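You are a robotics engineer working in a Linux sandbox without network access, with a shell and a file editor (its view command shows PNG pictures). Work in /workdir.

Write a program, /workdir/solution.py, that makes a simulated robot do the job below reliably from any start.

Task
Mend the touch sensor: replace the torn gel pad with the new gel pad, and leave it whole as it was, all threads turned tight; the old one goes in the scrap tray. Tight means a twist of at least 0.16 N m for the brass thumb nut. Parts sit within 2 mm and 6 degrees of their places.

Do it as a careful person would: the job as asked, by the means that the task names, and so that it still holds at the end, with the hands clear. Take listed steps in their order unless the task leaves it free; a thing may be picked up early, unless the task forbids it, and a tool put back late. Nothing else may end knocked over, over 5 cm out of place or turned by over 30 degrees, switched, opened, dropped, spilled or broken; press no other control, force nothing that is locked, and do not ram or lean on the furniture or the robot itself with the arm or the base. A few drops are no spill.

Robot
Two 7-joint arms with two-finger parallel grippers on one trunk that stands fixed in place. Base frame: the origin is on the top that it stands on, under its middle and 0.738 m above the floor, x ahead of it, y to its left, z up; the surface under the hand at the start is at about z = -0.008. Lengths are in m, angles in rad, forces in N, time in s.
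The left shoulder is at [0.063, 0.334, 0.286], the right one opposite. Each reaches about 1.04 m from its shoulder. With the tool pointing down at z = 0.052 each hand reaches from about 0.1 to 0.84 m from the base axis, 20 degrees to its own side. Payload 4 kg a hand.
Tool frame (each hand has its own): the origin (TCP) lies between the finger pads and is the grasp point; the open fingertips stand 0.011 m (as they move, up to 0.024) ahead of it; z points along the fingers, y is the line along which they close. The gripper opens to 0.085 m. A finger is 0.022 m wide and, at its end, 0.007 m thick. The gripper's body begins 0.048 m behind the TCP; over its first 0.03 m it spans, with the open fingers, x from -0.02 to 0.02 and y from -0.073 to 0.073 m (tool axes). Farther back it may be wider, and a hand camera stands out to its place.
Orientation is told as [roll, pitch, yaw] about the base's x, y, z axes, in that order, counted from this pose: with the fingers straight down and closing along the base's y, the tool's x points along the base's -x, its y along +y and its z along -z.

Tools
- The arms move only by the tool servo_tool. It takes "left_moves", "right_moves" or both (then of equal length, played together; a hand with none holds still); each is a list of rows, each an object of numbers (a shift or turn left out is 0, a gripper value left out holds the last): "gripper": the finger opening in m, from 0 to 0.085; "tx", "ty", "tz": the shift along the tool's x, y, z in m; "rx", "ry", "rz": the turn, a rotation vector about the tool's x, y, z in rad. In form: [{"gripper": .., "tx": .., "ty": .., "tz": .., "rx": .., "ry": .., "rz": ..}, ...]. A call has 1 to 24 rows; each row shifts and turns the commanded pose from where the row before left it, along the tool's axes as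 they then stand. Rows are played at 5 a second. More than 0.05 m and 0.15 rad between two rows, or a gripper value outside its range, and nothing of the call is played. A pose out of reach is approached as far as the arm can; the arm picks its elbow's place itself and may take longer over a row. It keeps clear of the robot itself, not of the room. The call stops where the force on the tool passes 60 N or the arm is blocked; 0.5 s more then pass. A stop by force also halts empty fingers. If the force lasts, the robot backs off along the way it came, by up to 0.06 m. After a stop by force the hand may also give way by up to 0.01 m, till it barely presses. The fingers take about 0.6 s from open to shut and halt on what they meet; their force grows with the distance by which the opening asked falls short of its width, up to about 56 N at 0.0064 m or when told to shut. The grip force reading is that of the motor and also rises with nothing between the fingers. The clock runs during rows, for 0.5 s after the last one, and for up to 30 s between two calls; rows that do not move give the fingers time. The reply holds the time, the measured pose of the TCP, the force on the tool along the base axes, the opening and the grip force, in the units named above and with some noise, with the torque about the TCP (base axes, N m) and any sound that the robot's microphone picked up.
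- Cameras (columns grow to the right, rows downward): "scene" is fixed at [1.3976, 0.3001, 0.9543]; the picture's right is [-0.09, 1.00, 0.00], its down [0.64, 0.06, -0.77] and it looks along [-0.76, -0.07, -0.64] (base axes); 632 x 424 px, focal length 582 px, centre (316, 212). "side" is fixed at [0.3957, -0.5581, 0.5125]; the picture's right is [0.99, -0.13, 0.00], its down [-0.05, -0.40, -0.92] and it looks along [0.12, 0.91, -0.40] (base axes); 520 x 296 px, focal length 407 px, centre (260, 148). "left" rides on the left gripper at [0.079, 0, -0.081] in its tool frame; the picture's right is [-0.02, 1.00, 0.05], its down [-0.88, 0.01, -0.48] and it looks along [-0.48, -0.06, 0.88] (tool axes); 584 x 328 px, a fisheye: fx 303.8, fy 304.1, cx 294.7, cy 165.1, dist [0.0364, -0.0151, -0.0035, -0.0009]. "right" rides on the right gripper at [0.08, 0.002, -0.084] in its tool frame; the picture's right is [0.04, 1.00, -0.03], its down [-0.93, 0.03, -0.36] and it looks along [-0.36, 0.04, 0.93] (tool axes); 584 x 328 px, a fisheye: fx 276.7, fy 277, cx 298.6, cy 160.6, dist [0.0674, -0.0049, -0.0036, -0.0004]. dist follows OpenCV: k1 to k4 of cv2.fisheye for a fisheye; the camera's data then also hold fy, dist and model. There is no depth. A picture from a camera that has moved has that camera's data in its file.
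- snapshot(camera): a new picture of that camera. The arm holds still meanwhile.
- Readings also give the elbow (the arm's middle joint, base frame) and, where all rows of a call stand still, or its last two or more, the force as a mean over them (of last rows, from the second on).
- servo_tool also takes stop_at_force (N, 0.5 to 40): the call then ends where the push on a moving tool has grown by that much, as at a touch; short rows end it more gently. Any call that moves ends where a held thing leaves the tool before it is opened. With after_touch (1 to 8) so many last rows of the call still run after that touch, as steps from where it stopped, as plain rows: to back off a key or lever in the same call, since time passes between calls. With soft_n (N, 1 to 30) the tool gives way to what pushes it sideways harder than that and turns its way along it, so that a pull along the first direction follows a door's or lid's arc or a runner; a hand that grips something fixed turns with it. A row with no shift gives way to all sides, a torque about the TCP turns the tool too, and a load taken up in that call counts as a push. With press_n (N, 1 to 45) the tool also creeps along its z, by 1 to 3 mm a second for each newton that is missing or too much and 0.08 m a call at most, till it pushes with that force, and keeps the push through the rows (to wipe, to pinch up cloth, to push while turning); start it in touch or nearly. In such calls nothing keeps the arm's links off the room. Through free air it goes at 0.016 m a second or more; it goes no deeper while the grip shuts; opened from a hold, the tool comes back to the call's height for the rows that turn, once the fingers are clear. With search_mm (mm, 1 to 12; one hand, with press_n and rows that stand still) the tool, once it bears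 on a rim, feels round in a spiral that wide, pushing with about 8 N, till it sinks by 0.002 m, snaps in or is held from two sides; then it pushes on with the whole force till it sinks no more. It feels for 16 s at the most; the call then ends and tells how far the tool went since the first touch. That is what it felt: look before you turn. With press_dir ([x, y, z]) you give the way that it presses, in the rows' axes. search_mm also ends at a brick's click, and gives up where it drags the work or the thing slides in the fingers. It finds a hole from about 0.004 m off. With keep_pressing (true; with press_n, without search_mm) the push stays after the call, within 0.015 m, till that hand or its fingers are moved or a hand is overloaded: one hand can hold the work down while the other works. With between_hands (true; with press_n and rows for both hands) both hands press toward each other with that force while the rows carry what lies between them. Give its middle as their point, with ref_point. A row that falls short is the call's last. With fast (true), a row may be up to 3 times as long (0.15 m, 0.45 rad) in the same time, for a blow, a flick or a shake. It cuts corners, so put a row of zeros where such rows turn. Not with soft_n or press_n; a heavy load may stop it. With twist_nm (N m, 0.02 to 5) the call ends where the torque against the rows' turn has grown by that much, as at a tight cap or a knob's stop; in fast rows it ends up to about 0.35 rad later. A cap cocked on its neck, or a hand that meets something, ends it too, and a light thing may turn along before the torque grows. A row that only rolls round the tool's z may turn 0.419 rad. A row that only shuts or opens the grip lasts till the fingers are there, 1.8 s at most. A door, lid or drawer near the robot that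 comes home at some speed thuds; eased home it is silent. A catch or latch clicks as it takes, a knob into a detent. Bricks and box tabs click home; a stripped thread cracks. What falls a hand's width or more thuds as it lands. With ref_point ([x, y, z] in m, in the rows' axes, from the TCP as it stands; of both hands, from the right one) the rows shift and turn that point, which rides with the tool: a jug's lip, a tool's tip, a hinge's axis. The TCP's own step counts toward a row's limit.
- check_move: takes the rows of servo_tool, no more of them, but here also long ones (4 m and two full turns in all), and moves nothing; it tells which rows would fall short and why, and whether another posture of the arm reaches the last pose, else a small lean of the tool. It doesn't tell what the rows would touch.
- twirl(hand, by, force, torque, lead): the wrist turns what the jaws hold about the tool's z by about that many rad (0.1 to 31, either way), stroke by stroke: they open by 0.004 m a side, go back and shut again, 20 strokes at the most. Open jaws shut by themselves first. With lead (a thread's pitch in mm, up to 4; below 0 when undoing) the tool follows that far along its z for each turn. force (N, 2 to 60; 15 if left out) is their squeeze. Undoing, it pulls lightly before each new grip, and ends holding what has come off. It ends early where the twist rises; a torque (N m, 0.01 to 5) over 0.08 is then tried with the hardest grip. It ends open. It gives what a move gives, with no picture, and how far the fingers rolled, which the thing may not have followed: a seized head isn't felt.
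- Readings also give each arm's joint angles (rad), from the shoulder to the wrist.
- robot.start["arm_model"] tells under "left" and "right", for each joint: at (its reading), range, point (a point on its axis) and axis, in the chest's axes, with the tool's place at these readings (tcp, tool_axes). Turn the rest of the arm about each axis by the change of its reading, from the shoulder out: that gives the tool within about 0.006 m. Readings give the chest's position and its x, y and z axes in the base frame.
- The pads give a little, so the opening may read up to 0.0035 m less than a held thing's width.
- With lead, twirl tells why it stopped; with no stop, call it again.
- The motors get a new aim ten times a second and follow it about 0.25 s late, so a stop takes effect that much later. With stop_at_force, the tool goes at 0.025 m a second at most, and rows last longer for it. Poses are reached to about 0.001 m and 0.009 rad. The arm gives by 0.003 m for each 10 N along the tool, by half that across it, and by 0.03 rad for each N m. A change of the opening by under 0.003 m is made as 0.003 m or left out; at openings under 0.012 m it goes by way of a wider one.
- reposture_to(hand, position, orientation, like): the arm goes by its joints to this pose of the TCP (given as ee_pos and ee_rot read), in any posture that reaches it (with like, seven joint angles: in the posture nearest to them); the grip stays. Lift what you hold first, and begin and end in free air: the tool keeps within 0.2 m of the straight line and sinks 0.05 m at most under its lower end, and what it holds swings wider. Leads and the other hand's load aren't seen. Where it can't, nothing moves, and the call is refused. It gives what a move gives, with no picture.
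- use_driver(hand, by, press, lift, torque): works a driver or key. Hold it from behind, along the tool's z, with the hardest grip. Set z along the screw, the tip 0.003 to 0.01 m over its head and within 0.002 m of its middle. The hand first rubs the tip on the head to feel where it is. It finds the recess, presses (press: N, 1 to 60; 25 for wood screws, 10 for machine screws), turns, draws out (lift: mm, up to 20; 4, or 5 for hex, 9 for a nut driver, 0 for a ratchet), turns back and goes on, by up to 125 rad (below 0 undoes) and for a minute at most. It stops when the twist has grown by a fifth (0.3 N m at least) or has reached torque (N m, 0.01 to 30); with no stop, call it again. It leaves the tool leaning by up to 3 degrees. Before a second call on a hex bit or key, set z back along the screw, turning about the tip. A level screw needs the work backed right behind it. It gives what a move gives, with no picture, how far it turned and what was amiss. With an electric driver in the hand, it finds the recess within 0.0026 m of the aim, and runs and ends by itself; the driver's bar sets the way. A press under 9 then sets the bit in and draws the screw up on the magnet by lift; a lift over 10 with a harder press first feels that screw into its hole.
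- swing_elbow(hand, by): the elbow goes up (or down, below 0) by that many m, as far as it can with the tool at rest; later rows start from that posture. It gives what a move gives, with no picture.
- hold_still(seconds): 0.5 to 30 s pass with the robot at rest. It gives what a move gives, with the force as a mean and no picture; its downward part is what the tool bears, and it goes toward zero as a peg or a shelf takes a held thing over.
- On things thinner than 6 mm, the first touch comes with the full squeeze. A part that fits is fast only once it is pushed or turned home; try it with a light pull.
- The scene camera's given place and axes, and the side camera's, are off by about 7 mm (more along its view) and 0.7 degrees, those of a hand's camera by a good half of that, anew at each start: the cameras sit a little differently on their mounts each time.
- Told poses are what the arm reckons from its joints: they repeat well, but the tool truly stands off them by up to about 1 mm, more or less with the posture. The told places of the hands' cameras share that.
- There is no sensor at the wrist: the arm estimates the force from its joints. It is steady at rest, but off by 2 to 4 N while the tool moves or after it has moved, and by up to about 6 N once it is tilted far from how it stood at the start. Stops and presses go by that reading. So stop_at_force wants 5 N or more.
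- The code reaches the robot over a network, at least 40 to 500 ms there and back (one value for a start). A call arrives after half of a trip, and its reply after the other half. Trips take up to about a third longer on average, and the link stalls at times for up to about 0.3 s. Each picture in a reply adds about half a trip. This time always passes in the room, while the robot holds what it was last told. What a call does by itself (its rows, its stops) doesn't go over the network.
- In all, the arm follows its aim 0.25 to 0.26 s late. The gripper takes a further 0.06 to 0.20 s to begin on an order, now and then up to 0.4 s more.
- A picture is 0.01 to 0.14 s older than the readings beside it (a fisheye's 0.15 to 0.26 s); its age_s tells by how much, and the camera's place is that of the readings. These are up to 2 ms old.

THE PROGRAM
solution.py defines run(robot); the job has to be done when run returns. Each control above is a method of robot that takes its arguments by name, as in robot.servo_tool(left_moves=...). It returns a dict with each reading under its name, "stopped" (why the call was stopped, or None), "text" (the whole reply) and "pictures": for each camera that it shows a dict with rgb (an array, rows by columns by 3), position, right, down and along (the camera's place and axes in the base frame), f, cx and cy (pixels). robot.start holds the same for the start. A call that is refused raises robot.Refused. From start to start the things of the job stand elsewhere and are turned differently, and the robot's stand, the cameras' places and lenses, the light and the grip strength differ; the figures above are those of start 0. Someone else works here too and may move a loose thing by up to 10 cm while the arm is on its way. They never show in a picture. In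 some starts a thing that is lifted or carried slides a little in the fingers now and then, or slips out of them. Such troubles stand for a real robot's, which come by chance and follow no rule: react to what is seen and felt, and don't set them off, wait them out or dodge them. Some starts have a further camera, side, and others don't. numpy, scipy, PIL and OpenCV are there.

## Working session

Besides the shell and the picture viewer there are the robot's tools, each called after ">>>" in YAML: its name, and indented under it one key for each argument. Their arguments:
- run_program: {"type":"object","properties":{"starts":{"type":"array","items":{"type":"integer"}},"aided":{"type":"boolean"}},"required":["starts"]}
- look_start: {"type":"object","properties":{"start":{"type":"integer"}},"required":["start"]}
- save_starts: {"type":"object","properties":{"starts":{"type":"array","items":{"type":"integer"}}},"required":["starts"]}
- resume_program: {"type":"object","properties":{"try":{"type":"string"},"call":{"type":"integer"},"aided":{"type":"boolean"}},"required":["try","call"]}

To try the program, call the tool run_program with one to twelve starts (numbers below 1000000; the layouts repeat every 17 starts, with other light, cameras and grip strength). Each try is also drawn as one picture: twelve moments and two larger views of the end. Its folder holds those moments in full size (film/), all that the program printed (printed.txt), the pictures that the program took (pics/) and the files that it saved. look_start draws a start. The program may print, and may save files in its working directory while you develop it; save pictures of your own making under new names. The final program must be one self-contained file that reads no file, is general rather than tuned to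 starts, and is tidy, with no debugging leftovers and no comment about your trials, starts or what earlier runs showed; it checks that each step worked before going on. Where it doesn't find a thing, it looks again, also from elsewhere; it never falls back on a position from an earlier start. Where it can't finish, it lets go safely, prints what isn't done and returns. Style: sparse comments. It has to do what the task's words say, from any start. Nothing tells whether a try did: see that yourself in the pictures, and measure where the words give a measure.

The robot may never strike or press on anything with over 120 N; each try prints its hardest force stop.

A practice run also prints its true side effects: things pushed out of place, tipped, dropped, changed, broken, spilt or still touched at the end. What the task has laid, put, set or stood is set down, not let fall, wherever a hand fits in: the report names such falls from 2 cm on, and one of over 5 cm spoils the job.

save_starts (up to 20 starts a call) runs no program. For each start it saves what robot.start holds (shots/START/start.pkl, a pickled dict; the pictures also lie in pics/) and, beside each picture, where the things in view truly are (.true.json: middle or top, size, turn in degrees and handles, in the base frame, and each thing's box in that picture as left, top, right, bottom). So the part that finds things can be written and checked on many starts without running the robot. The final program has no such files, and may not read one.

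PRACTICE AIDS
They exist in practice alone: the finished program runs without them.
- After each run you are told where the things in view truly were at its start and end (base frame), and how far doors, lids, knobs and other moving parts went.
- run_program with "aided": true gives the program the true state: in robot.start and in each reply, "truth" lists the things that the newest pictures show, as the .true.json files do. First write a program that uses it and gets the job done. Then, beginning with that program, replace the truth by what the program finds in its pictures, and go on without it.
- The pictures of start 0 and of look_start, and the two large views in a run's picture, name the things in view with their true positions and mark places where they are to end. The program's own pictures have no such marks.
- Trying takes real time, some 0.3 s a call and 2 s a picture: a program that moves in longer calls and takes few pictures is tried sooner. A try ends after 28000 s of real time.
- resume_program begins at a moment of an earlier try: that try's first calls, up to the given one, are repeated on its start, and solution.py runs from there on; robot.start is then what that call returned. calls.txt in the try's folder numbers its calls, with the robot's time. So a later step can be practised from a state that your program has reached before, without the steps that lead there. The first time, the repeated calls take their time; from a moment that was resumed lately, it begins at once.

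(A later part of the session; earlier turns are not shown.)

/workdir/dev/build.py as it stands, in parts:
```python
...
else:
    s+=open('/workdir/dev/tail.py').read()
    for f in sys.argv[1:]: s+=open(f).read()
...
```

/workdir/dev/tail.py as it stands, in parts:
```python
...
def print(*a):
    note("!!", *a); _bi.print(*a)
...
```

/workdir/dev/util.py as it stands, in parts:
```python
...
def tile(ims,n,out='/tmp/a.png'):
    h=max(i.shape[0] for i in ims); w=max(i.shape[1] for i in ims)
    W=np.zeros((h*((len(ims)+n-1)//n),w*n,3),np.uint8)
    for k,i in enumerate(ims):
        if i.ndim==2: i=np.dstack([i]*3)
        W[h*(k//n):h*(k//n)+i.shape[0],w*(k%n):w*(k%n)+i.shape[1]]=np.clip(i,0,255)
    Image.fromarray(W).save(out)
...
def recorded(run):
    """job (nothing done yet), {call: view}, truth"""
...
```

```bash
cd /workdir; echo == 130; grep -n "tray" runs/018_start130/log.txt | head -14 | cut -c1-160; echo == 138; grep -A70 "bring clamp" runs/018_start138/log.txt | cut -c1-220; echo == 139; grep -A32 "bring new" runs/018_start139/log.txt | cut -c1-220; grep "confirm new" runs/018_start139/log.txt | head -1
```

```text
== 130
6:[ 17   35.2] tray [ 0.1967 -0.26   -0.0005] 109.9053 [0.167  0.1136]
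16:[ 47   88.4] tray [ 0.1955 -0.2592  0.0018] 110.1303 [0.1679 0.1141]
57:[181  592.4] tray [ 0.1955 -0.2587  0.0018] 110.1072 [0.1625 0.1102]
58:[181  592.4] === bring torn gel pad put_in_tray
62:[195  613.4]    tray shown 420 0.8048
63:[198  616.3] tray [ 0.1965 -0.2583  0.0018] 109.9561 [0.1623 0.1082]
64:[201  619.2]    tray shown 426 0.7840
65:[204  622.1] tray [ 0.1963 -0.2587  0.0018] 109.9165 [0.1621 0.1081]
66:[207  625.0]    tray shown 420 0.7905
67:[210  627.9] tray [ 0.1965 -0.2587  0.0018] 109.6841 [0.1621 0.1081]
68:[210  627.9] !! torn gel pad: the tray is not under it
76:[239  670.1]    tray shown 422 0.7820
77:[242  673.0] tray [ 0.1962 -0.2586  0.0018] 110.1404 [0.1622 0.1087]
78:[245  675.9]    tray shown 422 0.8009
== 138
[142  604.6] === bring clamp plate put_aside
[148  609.9] inspect clamp plate [0.99 0.96 0.93] [ 0.1625 -0.0055  0.0628] [-0.2 -0.1  0. ] -0.0000
[151  615.7]    grip 0.0520 73.6000 0.0520 [ 0.3  0.6 -0.5] twist 0.4000 0.0000 0.0000 [ 0.  0. 22.]
[152  619.6]    pull 29.2000  : [-0.9, 0.9, -4.0] | left
[154  622.6] !! clamp plate: stopped in row 8 (left hand): the held thing left the tool; the commanded pose is now the measured one
[159  629.6]    likeliest 1 clamp plate []
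[162  634.3]    likeliest 1 clamp plate [((0.91), ([ 0.3349, -0.1361,  0.022 ]), 21), ((0.91), ([ 0.3349, -0.1361,  0.022 ]), 21), ((0.91), ([ 0.3349, -0.1361,  0.022 ]), 21)]
[165  640.7]    likeliest 1 clamp plate [((0.91), ([ 0.3345, -0.136 ,  0.0211]), 21), ((0.91), ([ 0.3345, -0.136 ,  0.0211]), 21), ((0.91), ([ 0.3345, -0.136 ,  0.0211]), 21)]
[169  646.8]    likeliest 2 clamp plate [((0.76), ([ 0.3346, -0.1359,  0.0206]), 21), ((0.76), ([ 0.3346, -0.1361,  0.0207]), 21), ((0.76), ([ 0.3346, -0.1361,  0.0207]), 21)]
[169  646.8]    confirm clamp plate [ 0.334  -0.1371  0.0168] [96.0582 20.5463]
[176  660.3]    grip 0.0520 74.4000 0.0520 [ 0.8  0.7 -0.3] twist -0.5600 0.1100 0.1900 [-4.  0. 24.]
[180  667.0] !! clamp plate: stopped in row 5 (left hand): the force on the tool passed its limit at 74 N (the readings are from after the stop); the commanded pose is now the measured one
[183  670.5] !! clamp plate: stopped in row 5 (left hand): the force on the tool passed its limit at 66 N (the readings are from after the stop); the commanded pose is now the measured one
[184  671.7]    touch at 70.3000 [-0.2  0.2]
[191  681.7]    likeliest 1 clamp plate [((0.95), ([0.2046, 0.131 , 0.0341]), 44), ((0.95), ([0.2047, 0.1311, 0.0338]), 44), ((0.64), ([0.2067, 0.1275, 0.0407]), 40)]
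[195  688.3]    likeliest 2 clamp plate [((0.84), ([0.2046, 0.1305, 0.0354]), 44), ((0.84), ([0.2046, 0.1305, 0.0354]), 44), ((0.41), ([0.2076, 0.1272, 0.0404]), 41)]
[195  688.3]    confirm clamp plate [0.2065 0.1284 0.0325] [132.8405  44.436 ]
[195  688.3] !! Stopped: the clamp plate cannot be grasped where it lies. Not done: take off the clamp plate; take off the light ring; put the torn gel pad in the scrap tray; fit the new gel pad; fit the light ring; fit 
== 139
[299  760.2] === bring new gel pad put_on_seat
[300  760.2]    risk 0.0082
[304  770.4]    grip 0.0209 0.1000 0.0317 [-0.2 -0.3 -0.1] twist -0.3600 0.4600 -0.0000 [-19.   0. -14.]
[304  770.4] !! new gel pad: the fingers missed it
[309  777.0]    likeliest 1 new gel pad [((0.76), ([0.6002, 0.0233, 0.0062]), 89), ((0.76), ([0.6053, 0.028 , 0.005 ]), 89), ((0.7), ([ 0.6065,  0.0299, -0.0014]), 90)]
[313  785.1]    likeliest 2 new gel pad [((0.49), ([0.5833, 0.007 , 0.0114]), 110), ((0.49), ([0.6042, 0.0253, 0.0112]), 110), ((0.31), ([0.6002, 0.0198, 0.0182]), 111)]
[313  785.1]    confirm new gel pad [0.5763 0.0149 0.0153] [-49.0668 110.0891]
[314  785.1]    risk 0.0233
[319  798.6]    grip 0.0209 0.0000 0.0317 [-0.6 -0.1 -0.3] twist -0.3900 0.4300 -0.0100 [-19.   0. -14.]
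[319  798.6] !! new gel pad: the fingers missed it
[324  804.7]    likeliest 1 new gel pad [((0.81), ([0.5943, 0.0195, 0.0021]), 89), ((0.75), ([0.6115, 0.0345, 0.0021]), 88), ((0.67), ([ 0.6113,  0.0351, -0.0037]), 90)]
[328  812.5]    likeliest 2 new gel pad [((0.45), ([0.5832, 0.0075, 0.0105]), 109), ((0.39), ([0.5769, 0.0004, 0.0122]), 109), ((0.31), ([0.5886, 0.0104, 0.0139]), 109)]
[328  812.5]    confirm new gel pad [0.5761 0.0153 0.0142] [-49.3387 109.1581]
[329  812.5]    risk 0.0234
[334  826.5]    grip 0.0212 0.1000 0.0317 [-0.6 -0.1 -0.3] twist -0.3700 0.4500 -0.0600 [-19.   0. -14.]
[334  826.5] !! new gel pad: the fingers missed it
[339  833.3]    likeliest 1 new gel pad [((0.78), ([0.6081, 0.0314, 0.0019]), 89), ((0.77), ([0.6142, 0.0364, 0.0025]), 89), ((0.71), ([ 0.6185,  0.0415, -0.0065]), 90)]
[343  841.2]    likeliest 2 new gel pad [((0.47), ([0.5828, 0.0065, 0.0124]), 109), ((0.31), ([0.5933, 0.0139, 0.0143]), 109), ((0.31), ([0.587 , 0.0083, 0.0152]), 109)]
[343  841.2]    confirm new gel pad [0.5758 0.0144 0.016 ] [-49.03   109.0947]
[344  841.2]    risk 0.0300
[350  857.5]    grip 0.0209 0.1000 0.0317 [-0.4 -0.2  0. ] twist -0.3800 0.4500 -0.0300 [-16.   0. -10.]
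[350  857.5] !! new gel pad: the fingers missed it
[355  863.9]    likeliest 1 new gel pad [((0.8), ([0.5937, 0.0185, 0.0038]), 89), ((0.79), ([0.6054, 0.0287, 0.0033]), 88), ((0.75), ([ 0.5771,  0.0047, -0.0009]), 90)]
[359  871.8]    likeliest 2 new gel pad [((0.49), ([0.5828, 0.0071, 0.0103]), 109), ((0.31), ([0.5878, 0.0096, 0.0127]), 110), ((0.31), ([0.5981, 0.0186, 0.0129]), 110)]
[359  871.8]    confirm new gel pad [0.5759 0.0151 0.0141] [-49.0069 109.4872]
[360  871.8]    risk 0.0249
[365  886.5]    grip 0.0212 0.0000 0.0317 [ 0.2  0.2 -0.7] twist -0.4000 0.4500 0.0000 [-19.   0. -14.]
[365  886.5] !! new gel pad: the fingers missed it
[370  892.7]    likeliest 1 new gel pad [((0.78), ([0.5807, 0.0078, 0.0018]), 89), ((0.72), ([ 0.6124,  0.0359, -0.0003]), 88), ((0.71), ([ 0.5846,  0.0121, -0.0047]), 90)]
[374  900.5]    likeliest 2 new gel pad [((0.44), ([0.5833, 0.0071, 0.0137]), 109), ((0.35), ([0.5805, 0.0074, 0.003 ]), 89), ((0.31), ([0.5913, 0.0122, 0.0164]), 109)]
[374  900.5]    confirm new gel pad [0.5764 0.0151 0.0173] [-48.7722 108.8735]
[375  900.5]    risk 0.0224
[381  917.9]    grip 0.0203 0.0000 0.0317 [-0.5 -0.3 -0.4] twist -0.4100 0.4600 0.0300 [-19.   0. -14.]
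[ 47   96.2]    confirm new gel pad [0.5651 0.0034 0.013 ] [-48.8535 108.3905]
```

View /workdir/runs/018_start138/film.png

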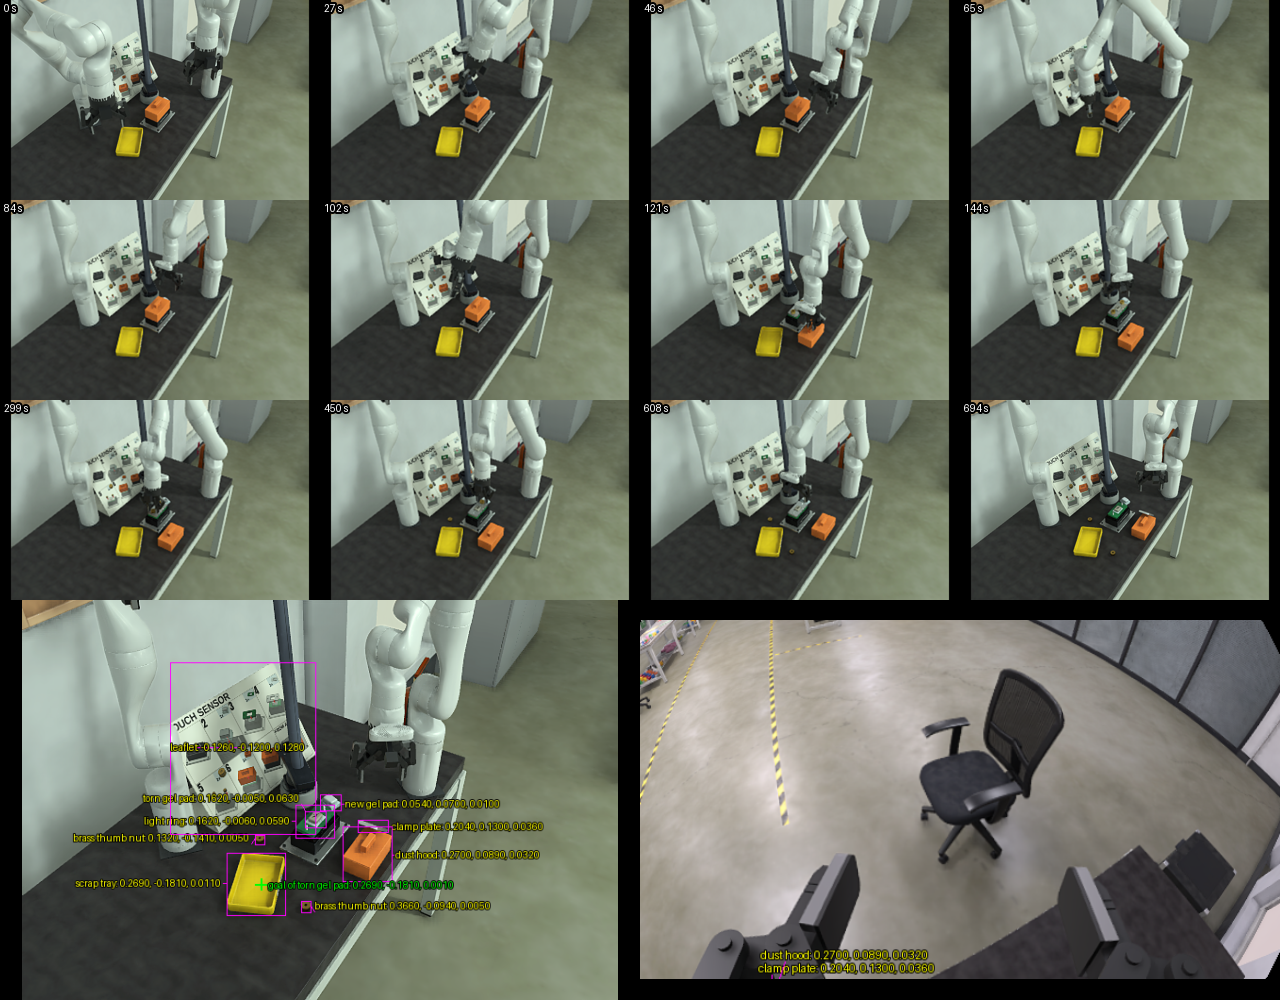

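```bash
cd /workdir; grep -B12 -m1 "confirm new" runs/018_start139/log.txt | cut -c1-200; cd dev; cat > /tmp/v.py <<'EOF'
import sys; sys.path.insert(0,'/workdir/dev')
from util import *
ims=[]
for a in sys.argv[1:]:
    run,ns=a.split(':'); job,views,T=recorded(run); print(run,sorted(views)[:30])
    for n in map(int,ns.split(',')):
        m=min(views,key=lambda k:abs(k-n)); im=views[m].rgb.astype(np.uint8).copy(); cv2.putText(im,f'{run[-3:]} {m}',(4,18),0,0.6,(0,255,255),2); ims.append(im)
tile(ims,3)
EOF
cp /tmp/v.py show.py; python3 show.py 018_start130:195,198 018_start139:9,13,17,43,47
```

```text
[  4   18.8]    reposture left [-0.332, 0.162, 0.035, 1.316, -0.009, 1.466, 0.01] 
[ 17   37.8] sensor [ 0.5913  0.2925 -0.0022] 41.0767 0.9178 [0. 0. 0.] [0. 0. 0.] [0.99 0.99]
[ 17   37.8] sensor [ 0.5893  0.299  -0.0078] 41.3875 0.9292 [-0.0043  0.002  -0.0011] [-0.0016 -0.0045 -0.0066] [1.   1.   0.97 0.99 0.98 0.99]
[ 17   37.8] tray [ 0.4035  0.1468 -0.0038] 47.9478 [0.1653 0.1156]
[ 32   62.1] sensor [ 0.5894  0.299  -0.0089] 41.1204 0.9333 [-0.0054  0.0014 -0.0021] [-0.0022 -0.0036 -0.0016] [1.   1.   0.97 0.99 0.99 0.99 0.99 1.   0.98 0.99 1.   0.88 0.99 0.92]
[ 37   74.8]    touch at 0.5000 [-0.4  0.1]
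[ 38   76.7]    touch at 0.5000 [-0.4  0.1]
[ 38   76.7] table -0.0084 -0.0089
[ 38   76.7] sensor [ 0.5894  0.299  -0.0084] 41.1276 0.9331 [-0.0054  0.0017 -0.0025] [-0.0017 -0.0035 -0.0018] [1.   1.   0.97 0.99 0.99 0.99 0.99 0.99 0.98 0.99 1.   0.87 0.99 0.94]
[ 38   76.7]    likeliest 1 new gel pad [((0.66), ([ 0.561 , -0.0032,  0.0106]), 35), ((0.66), ([ 0.5609, -0.004 ,  0.0093]), 25), ((0.64), ([ 0.561 , -0.003 ,  0.0108]), 25)]
[ 43   88.8]    likeliest 1 new gel pad [((0.83), ([0.5777, 0.0047, 0.0049]), 95), ((0.78), ([0.5884, 0.0139, 0.0051]), 94), ((0.75), ([0.583 , 0.0046, 0.0049]), 85)]
[ 47   96.2]    likeliest 2 new gel pad [((0.46), ([ 0.5721, -0.0046,  0.0095]), 108), ((0.44), ([ 0.5654, -0.0104,  0.0092]), 108)]
[ 47   96.2]    confirm new gel pad [0.5651 0.0034 0.013 ] [-48.8535 108.3905]
018_start130 [8, 12, 17, 21, 25, 29, 33, 43, 47, 51, 57, 62, 74, 78, 82, 87, 93, 111, 116, 140, 146, 159, 165, 177, 181, 187, 195, 198, 201, 204]
018_start139 [7, 12, 17, 20, 24, 28, 32, 43, 47, 51, 56, 63, 76, 81, 86, 91, 98, 116, 123, 148, 155, 169, 233, 273, 278, 285, 293, 299, 309, 313]
```

View /tmp/a.png

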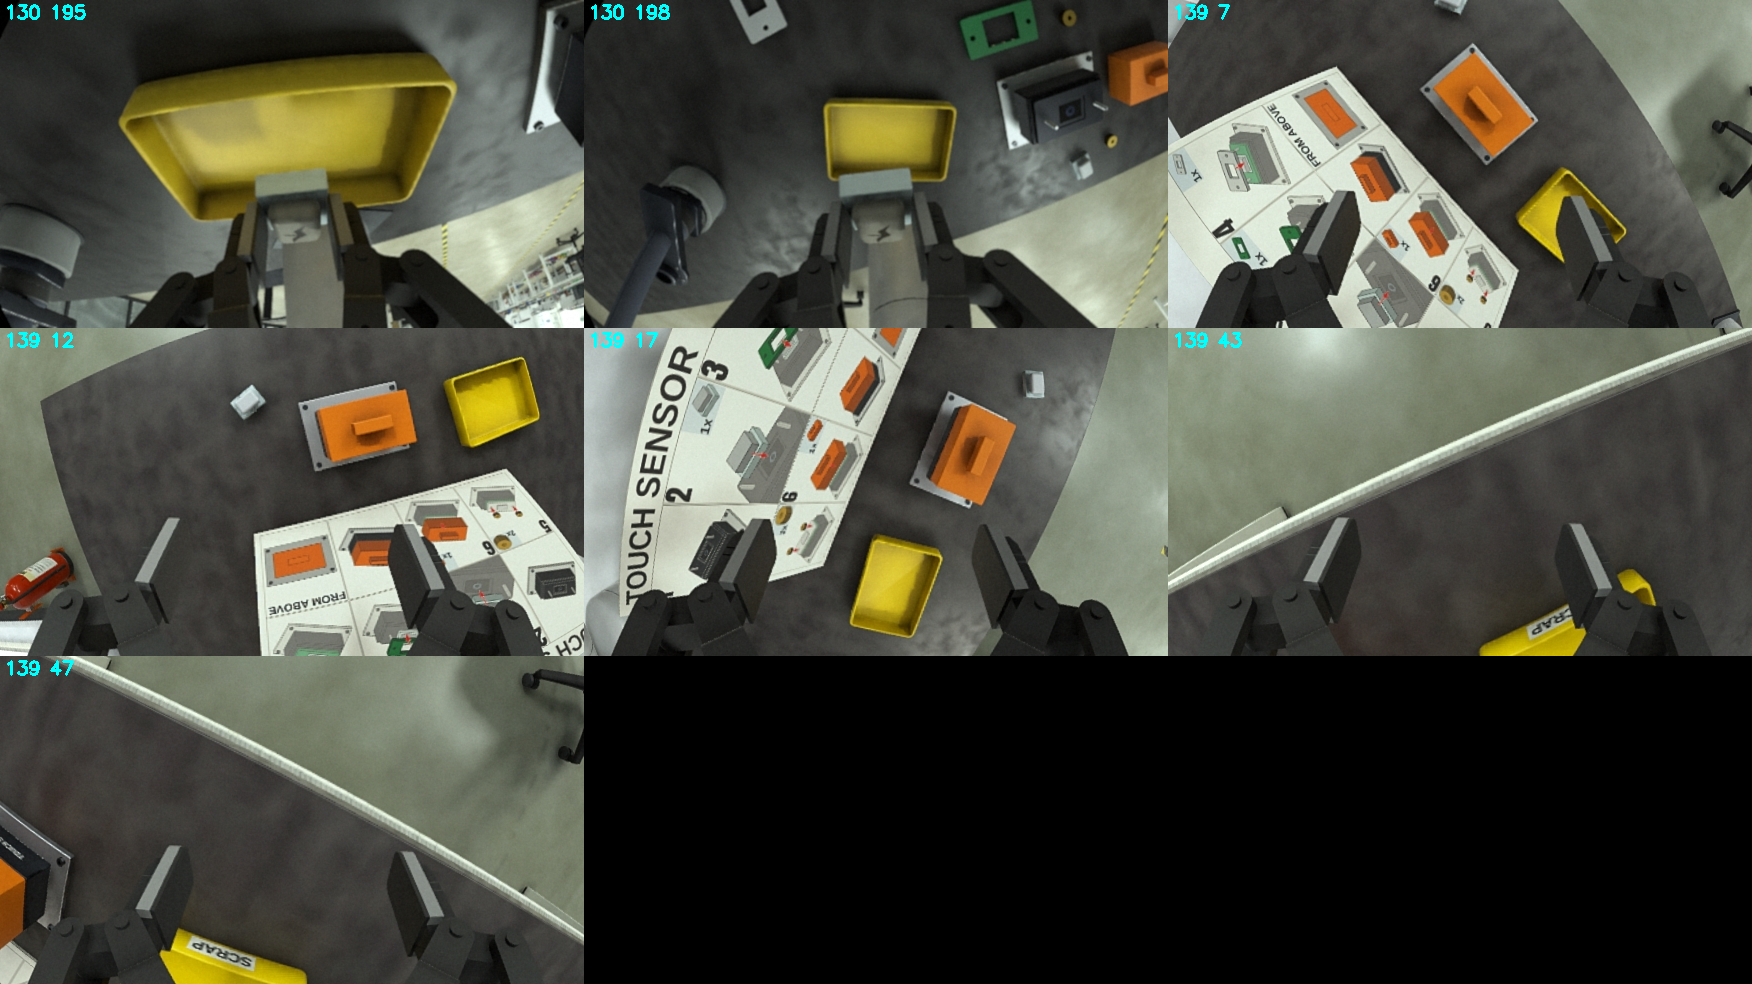

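```bash
cd /workdir && wc -l src/*.py && cat src/a_geom.py src/b_view.py src/c_shapes.py
```

```text
  159 src/a_geom.py
   72 src/b_view.py
  153 src/c_shapes.py
  103 src/d_fit.py
  191 src/e_find.py
  197 src/f_arm.py
  365 src/g_bench.py
  342 src/h_job.py
 1582 total
"""Replace the gel pad of the touch sensor."""
import itertools
from collections import namedtuple
from contextlib import suppress

import cv2
import numpy as np
from scipy import ndimage
from scipy.spatial.transform import Rotation

MM = 0.001
UP = np.array([0.0, 0.0, 1.0])
FINGERS_DOWN = np.diag([-1.0, 1.0, -1.0, 1.0])


class Trouble(Exception):
    """A step went wrong, and may be tried again."""


class Lost(Exception):
    """The job cannot go on."""


# ---------------------------------------------------------------- geometry

def frame(position=(0, 0, 0), turn=(0, 0, 0)):
    T = np.eye(4)
    T[:3, :3] = Rotation.from_rotvec(turn).as_matrix()
    T[:3, 3] = position
    return T


def level(position, yaw=0.0):
    return frame(position, (0, 0, yaw))


def tool(position, yaw, lean=0.0, slant=0.0):
    """Fingers down, leaning about the line along which they close; that line may slant."""
    return level(position, yaw) @ frame(turn=(slant, 0, 0)) @ frame(turn=(0, lean, 0)) @ FINGERS_DOWN


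def between(A, B, share):
    T = A @ frame(turn=turn_of(inv(A) @ B) * share)
    T[:3, 3] += (B - A)[:3, 3] * share
    return T


def raised(T, dz):
    return frame((0, 0, dz)) @ T


def at_height(T, z):
    return raised(T, z - T[2, 3])


def inv(T):
    return np.linalg.inv(T)


def apply(T, points):
    return np.asarray(points) @ T[:3, :3].T + T[:3, 3]


def turn_of(T):
    return Rotation.from_matrix(T[:3, :3]).as_rotvec()


def turn_between(A, B):
    return norm(turn_of(inv(A) @ B))


def yaw_of(T):
    """Heading, read off the y axis so that it holds for a pitched tool too."""
    return np.arctan2(-T[0, 1], T[1, 1])


def tilt_of(T):
    return np.arccos(np.clip(T[2, 2], -1, 1))


def lean_of(T):
    return np.arctan2(T[2, 0], -T[2, 2])


def slant_of(T):
    return np.arcsin(np.clip(T[2, 1], -1, 1))


def all_round(count):
    return np.arange(count) * 2 * np.pi / count


def wrap(angle, period=2 * np.pi):
    return (angle + period / 2) % period - period / 2


def norm(v):
    return np.linalg.norm(v, axis=-1)


def apart(A, B):
    return norm(A[:2, 3] - B[:2, 3])


def cheapest(options):
    """The items of (cost, item) pairs, by rising cost."""
    return [item for _, item in sorted(options, key=lambda option: option[0])]


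def box(half_x, half_y, z0, z1, x=0.0, y=0.0):
    return np.array([[x - half_x, y - half_y, z0], [x + half_x, y + half_y, z1]])


def corners(b):
    return np.array(list(itertools.product(*b.T)))


def lattice(b, step):
    axes = [np.linspace(lo, hi, int((hi - lo) / step) + 2) for lo, hi in b.T]
    return np.stack(np.meshgrid(*axes), -1).reshape(-1, 3)


def square_grid(centre, radius, cell):
    count = int(radius / cell)
    axis = np.arange(-count, count + 1) * cell
    return centre + np.stack(np.meshgrid(axis, axis, [0]), -1)[:, :, 0]


def grown(solids, margin):
    return [(T, b + np.outer([-1, 1], np.ones(3) * margin)) for T, b in solids]


def crossing(starts, ends, solid):
    """The fractions of their way at which lines enter and leave a (pose, box) solid."""
    back, b = inv(solid[0]), solid[1]
    start = apply(back, starts)
    way = apply(back, ends) - start
    way[np.abs(way) < 1e-9] = 1e-9
    t0, t1 = (b[0] - start) / way, (b[1] - start) / way
    return np.maximum(np.minimum(t0, t1).max(-1), 0), np.minimum(np.maximum(t0, t1).min(-1), 1)


def behind(points, eye, solids):
    hidden, length = np.zeros(points.shape[:-1], bool), norm(points - eye)
    for solid in solids:
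        enter, leave = crossing(eye, points, solid)
        hidden |= (leave - enter) * length > 0.3 * MM
    return hidden


def tops(points, solids):
    """The height of the highest solid over or under each point."""
    top, flat = np.full(points.shape[:-1], -1.0), points * [1, 1, 0]
    for solid in solids:
        enter, leave = crossing(flat + UP, flat - UP, solid)
        top = np.where(leave > enter, np.maximum(top, 1 - 2 * enter), top)
    return top


# ---------------------------------------------------------------- cameras

def tip_reach(gap):
    """How far the fingertips stand ahead of the TCP at this opening."""
    return 0.0112 + 0.05715 * (np.sqrt(1 - (gap / 0.1143 - 0.096) ** 2) - 0.7627)


def hand_boxes(gap):
    tip, half = tip_reach(gap), gap / 2
    boxes = [box(0.022, 0.066 + gap / 10, -0.08, -0.04)]
    for side in (-1, 1):
        boxes += [box(0.012, 0.005, tip - 0.012, tip, y=side * (half + 0.0045)),
                  box(0.013, 0.009, tip - 0.036, tip - 0.012, y=side * (half + 0.0085)),
                  box(0.02, 0.021, -0.04, tip - 0.036, y=side * (half + 0.019))]
    return boxes


class View:
    """A picture with its camera. A hand camera shares its arm's mount correction."""

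    def __init__(self, picture, arm=None):
        self.rgb = np.asarray(picture["rgb"], np.float32)
        self.told = frame(picture["position"])
        axes = np.column_stack([picture[k] for k in ("right", "down", "along")])
        self.told[:3, :3] = Rotation.from_matrix(axes).as_matrix()
        self.focal = np.array([picture["f"], picture.get("fy", picture["f"])])
        self.centre = np.array([picture["cx"], picture["cy"]])
        self.dist = picture["dist"] if picture.get("model") == "fisheye" else None
        self.fix = arm.fix if arm else np.eye(4)
        self.hand = [(arm.pose, b) for b in hand_boxes(arm.gap)] if arm else []

    @property
    def pose(self):
        return self.told @ self.fix

    @property
    def eye(self):
        return self.pose[:3, 3]

    def bend(self, angle):
        return angle * np.polyval([*self.dist[::-1], 1], angle ** 2)

    def project(self, points):
        p = apply(inv(self.pose), points)
        if self.dist is None:
            gain = 1 / np.maximum(p[..., 2], 1e-3)
        else:
            r = np.hypot(p[..., 0], p[..., 1]) + 1e-12
            gain = self.bend(np.minimum(np.arctan2(r, p[..., 2]), 1.4)) / r
        return p[..., :2] * gain[..., None] * self.focal + self.centre

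    def on_plane(self, pixel, z):
        xy = (np.asarray(pixel, float) - self.centre) / self.focal
        if self.dist is not None:
            angles = np.linspace(0, 1.4, 600)
            r = norm(xy)[..., None] + 1e-12
            xy = xy / r * np.tan(np.interp(r, self.bend(angles), angles))
        ray = np.concatenate([xy, np.ones_like(xy[..., :1])], -1) @ self.pose[:3, :3].T
        return self.eye + ray * (z - self.eye[2]) / np.minimum(ray[..., 2:], -1e-3)

    def covers(self, pixels, margin=2):
        size = np.array(self.rgb.shape[1::-1])
        return ((pixels >= margin) & (pixels <= size - 1 - margin)).all(-1)

    def sees(self, points, solids=()):
        return self.covers(self.project(points)) & ~behind(points, self.eye, [*solids, *self.hand])


def sample(image, pixels):
    return ndimage.map_coordinates(image, [pixels[..., 1], pixels[..., 0]], order=1, mode="nearest")


# ---------------------------------------------------------------- part models

def rectangle(half_x, half_y, z, corner=1.0, side=1, hole=False):
    """Edge samples: the place, and the normals of the two faces that meet there."""
    rows = []
    for axis, sign in itertools.product((0, 1), (-1, 1)):
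        across, along = (half_x, half_y)[axis], (half_y, half_x)[axis] - corner - 1
        for t in np.linspace(-along, along, int(along / 1.8) + 2):
            place, normal = [t, t, z], [0, 0, 0]
            place[axis], normal[axis] = sign * across, -sign if hole else sign
            rows.append([*place, *normal, 0, 0, side])
    return rows


def circle(radius, z, x=0.0, y=0.0, side=1, hole=False):
    out = -1 if hole else 1
    angles = all_round(32 if radius > 8 else 12)
    return [[x + radius * c, y + radius * s, z, out * c, out * s, 0, 0, 0, side]
            for c, s in zip(np.cos(angles), np.sin(angles))]


def mirrored(*places):
    return [[sx * x, sy * y, z] for x, y, z in places for sx in (-1, 1) for sy in (-1, 1)]


def uprights(x, y, *heights):
    return [[*p, np.sign(p[0]), 0, 0, 0, np.sign(p[1]), 0] for z in heights for p in mirrored((x, y, z))]


def barrel(radius, *heights):
    """Edge samples between the narrow facets of a round wall."""
    def out(angle):
        return np.array([np.cos(angle), np.sin(angle), 0])

    return [[*radius * out(a) + z * UP, *out(a - np.pi / 24), *out(a + np.pi / 24)] for a in all_round(24) for z in heights]


def windowed(colour, thickness, half_x, half_y, seat):
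    end, bar = 25 + half_x / 2, 13 + half_y / 2
    return dict(
        colour=colour, size=(100, 52, thickness), tips=1.3, seat=seat, proud=6.5, tilts=(0.22, 0.6, 1.0),
        edges=rectangle(50.2, 26.2, thickness + 0.2, 4) + rectangle(half_x, half_y, thickness, hole=True)
        + circle(3.3, thickness, 40, hole=True) + circle(3.3, thickness, -40, hole=True),
        face=mirrored((44, 16, thickness), (30, 18, thickness), (30, 6, thickness), (18, 22, thickness)),
        boxes=[box(50 - end, 26, 0, thickness, x=s * end) for s in (-1, 1)]
        + [box(half_x, 26 - bar, 0, thickness, y=s * bar) for s in (-1, 1)],
        grips=[(0, 0, 0, 52, 0), (25, 0, 0, 52, 3), (-25, 0, 0, 52, 3)]
        + [(s * end, 0, 90, 50 - half_x, 7) for s in (-1, 1)] + [(0, s * bar, 0, 26 - half_y, 7) for s in (-1, 1)])


# In mm at scale 1, from the middle of each part's foot.
#   tips: height of the fingertips in the grip     grips: x, y, heading in degrees, width, cost
#   seat: height of the foot in the whole sensor   proud: any higher over its seat, and it has caught
#   tilts: angles at which it may lie after a fall
STUD_X, STUD_TOP = 40, 81
DRAWINGS = {
    "base": dict(
        colour="pale", size=(160, 110, 57),
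        edges=sum((circle(4.15, 10.9, x, y) for x, y, _ in mirrored((71.2, 46.2, 0))), rectangle(80.2, 55.4, 7.9)),
        face=mirrored((72, 25, 8), (72, 8, 8), (50, 47, 8), (20, 47, 8)),
        boxes=[box(80, 55, 0, 8), box(59.4, 35.4, 8, 47), box(56, 32, 47, 57),
               box(3, 3, 57, STUD_TOP, STUD_X), box(3, 3, 57, STUD_TOP, -STUD_X)]),
    "hood": dict(
        colour="orange", size=(118.8, 70.8, 68), tips=50.5, seat=48, proud=7, tilts=(0.22, 0.6, 1.0),
        edges=rectangle(59.2, 35, 48) + rectangle(59.6, 35.4, 0.3, side=-1),
        face=mirrored((48, 24, 48), (48, 8, 48), (30, 26, 48)),
        boxes=[box(59.2, 35, 0, 48), box(25, 8, 48, 68)],
        grips=[(0, 0, 0, 16, 0), (0, 0, 90, 50, 10)]),
    "nut": dict(
        colour="brass", size=(22, 22, 15), tips=2, seat=74, proud=8.2, tilts=(0.35, np.pi / 2, 1.85, np.pi),
        edges=circle(10.9, 15.3) + 2 * circle(3.1, 15.2, hole=True)
        + barrel(11.2, *np.linspace(5.5, 13.5, 8)) + circle(10.9, 4, side=-1)
        + barrel(7, 1, 2, 3) + circle(7, 0, side=-1) + 2 * circle(3.1, 0, side=-1, hole=True),
        face=mirrored((7, 2.5, 11), (2.5, 7, 11)),
        boxes=[box(10.9, 1, 4, 15), box(9.5, 5.5, 4, 15), box(5.5, 9.5, 4, 15), box(5, 5, 0, 4)],
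        grips=[(0, 0, 0, 22, 0)]),
    "plate": windowed("metal", 8, 18.5, 13.5, 66),
    "ring": windowed("green", 9, 22.3, 17.3, 57),
    "pad": dict(
        colour="pale", size=(44, 34, 24), tips=4.8, seat=53.5, proud=1.5,
        tilts=(0.45, 0.9, np.pi / 2, 1.94, 2.35, 2.75, np.pi),
        edges=rectangle(22.15, 17.25, 12) + rectangle(22.1, 17.1, 0, side=-1) + uprights(22.1, 17.1, 3, 5, 7, 9),
        face=mirrored((12, 8, 22), (7, 8, 22), (2, 8, 22)),
        boxes=[box(22, 17, 0, 12), box(17.5, 12.5, 12, 24)],
        grips=[(0, 0, 0, 34, 0), (0, 0, 90, 44, 4)]),
}
Grasp = namedtuple("Grasp", "cost width pose")


class Part:
    def __init__(self, name, kind):
        self.name, self.kind, self.drawing = name, kind, DRAWINGS[kind]
        self.colour = self.drawing["colour"]
        self.pose = self.seat = None
        self.strayed = self.fastened = False
        self.resize(1.0)

    def resize(self, scale):
        self.scale = scale
        points, self.walls, self.caps = np.hsplit(np.array(self.drawing["edges"], float), 3)
        self.points, self.tangents = points * scale * MM, np.cross(self.caps, self.walls)
        self.tangents /= norm(self.tangents)[:, None]
        self.sharp = (self.walls * self.caps).sum(1) < 0.5
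        for key in ("size", "face", "boxes", "tips", "proud"):
            setattr(self, key, np.array(self.drawing.get(key, 0)) * scale * MM)
        self.middle = self.size * UP / 2
        self.body = np.vstack([lattice(b, self.size[0] / 8) for b in self.boxes])

    @property
    def seated(self):
        off = inv(self.seat) @ self.pose
        askew = 0 if self.kind == "nut" else abs(wrap(yaw_of(off), np.pi))
        return max(norm(off[:2, 3]), abs(off[2, 3])) < 1.5 * MM and max(askew, tilt_of(off)) < 0.06

    @property
    def on_stud(self):
        return self.kind == "nut" and apart(self.pose, self.seat) < 2.5 * MM and tilt_of(self.pose) < 0.3

    @property
    def flat(self):
        return tilt_of(self.pose) < 0.01

    @property
    def toppled(self):
        return self.kind in ("nut", "pad") and tilt_of(self.pose) > 0.8

    def solids(self, pose=None):
        return [(self.pose if pose is None else pose, b) for b in self.boxes]

    def postures(self):
        """Ways in which it may lie on a level spot, upright first."""
        axes = np.eye(3)[1:2] if self.kind == "nut" else np.eye(3)[:2]
        poses = [frame(turn=axis * tilt) @ frame(-self.middle) for axis in axes for tilt in self.drawing["tilts"]]
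        return [np.eye(4), *(raised(T, -apply(T, self.body)[:, 2].min()) for T in poses)]

    def grasps(self, to_turn):
        """The ways to take it as it lies, with the tool's pose in its frame; only along its axis if it is to turn."""
        unit, grips = self.scale * MM, [(*grip, 0) for grip in self.drawing["grips"]]
        shifts = (0, 5 * MM, -5 * MM) if self.kind in ("nut", "pad") and not to_turn else [0]
        if self.kind == "nut" and self.toppled:
            grips += [(0, 0, 0, self.drawing["size"][2], 0, side * np.pi / 2) for side in (-1, 1)]
        for (x, y, heading, width, cost, slant), back, shift in itertools.product(grips, (0, 180), shifts):
            yaw, width = np.radians(heading + back), width * unit
            if self.toppled:
                places = [(100 * (6 * MM - depth), tool(self.boxes[0].mean(0), yaw, lean, slant) @ frame(UP * depth))
                          for lean in all_round(24) for depth in np.linspace(6 * MM, 0.01 - self.size[0] / 3, 3)]
            else:
                places = [(1200 * rise, tool((x * unit, y * unit, self.tips + rise + 0.011 * abs(lean)), yaw, lean))
                          for lean in ([0] if to_turn else (0, 0.2, -0.2, 0.4, -0.4, 0.6)) for rise in (0, 2.5 * MM)]
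            for extra, tips in places:
                yield Grasp(cost + extra + 800 * abs(shift), width, tips @ frame((shift, 0, -tip_reach(width))))
```

```bash
cd /workdir && cat src/d_fit.py
```

```text
# ---------------------------------------------------------------- fitting the models to pictures

def colours_at(view, pixels):
    return np.stack([sample(view.rgb[..., c], pixels) for c in range(3)], -1)


def rim_seen(eye, part, pose):
    """The edge samples that the part itself does not hide."""
    points = apply(pose, part.points)
    to_eye = (eye - points) @ pose[:3, :3]
    wall, cap, along = ((to_eye * axis).sum(1) / norm(to_eye) for axis in (part.walls, part.caps, part.tangents))
    shown = (wall * cap < 0) | (part.sharp & (np.minimum(wall, cap) >= 0))
    return np.flatnonzero(shown & (abs(along) < 0.85) & ~behind(points, eye, part.solids(pose)))


def outline(view, part, pose, others=()):
    """The edge samples that the view shows: their indices, pixels and normals."""
    index, R = rim_seen(view.eye, part, pose), pose[:3, :3]
    index = index[view.sees(apply(pose, part.points[index]), others)]
    points = apply(pose, part.points[index])
    pixels = view.project(points)
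    along = view.project(points + part.tangents[index] @ R.T * 0.2 * MM) - pixels
    normals = np.column_stack([-along[:, 1], along[:, 0]]) / (norm(along)[:, None] + 1e-9)
    return index, pixels, normals


def match_edges(view, part, pose, reach, others=()):
    """For each visible sample, the colour step across it that lies within reach (in pixels)."""
    index, pixels, normals = outline(view, part, pose, others)
    steps = np.arange(-reach - 1.5, reach + 1.51, 0.5)
    along = normals[:, ::-1] * [1, -1]
    line = pixels[:, None] + steps[:, None] * normals[:, None]
    profile = np.mean([colours_at(view, line + k * along[:, None]) for k in (-1, 0, 1)], 0)
    slope = norm(profile[:, 2:] - profile[:, :-2])
    before, here, after = slope[:, :-2], slope[:, 1:-1], slope[:, 2:]
    steps = steps[2:-2]
    peaks = np.where((here >= before) & (here > after) & (here > 5), here / (here + 25), 0)
    best = (np.arange(len(index)), (peaks * np.exp(-(steps / reach) ** 2)).argmax(1))
    curve = np.minimum(before[best] - 2 * here[best] + after[best], -1e-6)
    offset = steps[best[1]] + np.clip(0.25 * (before[best] - after[best]) / curve, -0.5, 0.5)
    return index, pixels + offset[:, None] * normals, normals, peaks[best]


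FLAT, FREE = (0, 1, 5), (0, 1, 2, 3, 4, 5)
SCALE, MOUNT = (6,), (7, 8, 9, 10, 11, 12)


def fit(sights, pose, free=FLAT, reaches=(5, 3, 2, 2)):
    """Refine a pose on sights of (view, part, the part's place in that pose, other solids).

    SCALE and MOUNT among the free values also adjust the parts' size and the camera's mount.
    """
    free = list(free)
    spread = np.array([0.01] * 3 + [0.15] * 3 + [0.05] + [0.005] * 3 + [0.01] * 3)[free]
    fix, parts = sights[0][0].fix, {sight[1] for sight in sights}

    def placed(T, part, place):
        return T @ frame(np.array(place) * part.scale * MM)

    def moved(x):
        axes = level(pose[:3, 3], yaw_of(pose))
        return axes @ frame(x[:3], x[3:6]) @ inv(axes) @ pose

    for reach in reaches:
        matches = [match_edges(v, p, placed(pose, p, place), reach, o) for v, p, place, o in sights]
        strength = np.concatenate([m[3] for m in matches])
        if np.count_nonzero(strength) < 8:
            break
        old_fix = fix.copy()

        def errors(x):
            fix[:] = old_fix @ frame(x[7:10], x[10:13])
            T = moved(x) @ np.diag([1 + x[6]] * 3 + [1])
            return np.concatenate([
                ((v.project(apply(placed(T, p, place), p.points[index])) - found) * normals).sum(1)
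                for (v, p, place, _), (index, found, normals, _) in zip(sights, matches)])

        x = np.zeros(13)
        error = errors(x)
        J = np.column_stack([(errors(1e-5 * np.eye(13)[k]) - error) / 1e-5 for k in free])
        for soft in (0.6, 0.4, 0.25, 0.25):
            weight = strength / (1 + ((error + J @ x[free]) / (soft * reach)) ** 2)
            x[free] = -np.linalg.solve((J.T * weight) @ J + np.diag(spread ** -2), (J.T * weight) @ error)
        errors(x)
        pose = moved(x)
        if x[6]:
            for part in parts:
                part.resize(part.scale * (1 + x[6]))
    return pose


def fit_part(views, part, pose, others=(), **options):
    return fit([(view, part, (0, 0, 0), others) for view in views], pose, **options)


def agreement(view, part, pose, others=()):
    """The share of the part's outline that lies on edges of the picture."""
    index, found, _, strength = match_edges(view, part, pose, 2, others)
    off = norm(found - view.project(apply(pose, part.points[index])))
    good = np.clip(strength / 0.35, 0, 1) * np.clip(2 - off / 0.8, 0, 1)
    return good.sum() / max(len(index), 0.2 * part.sharp.sum())
```

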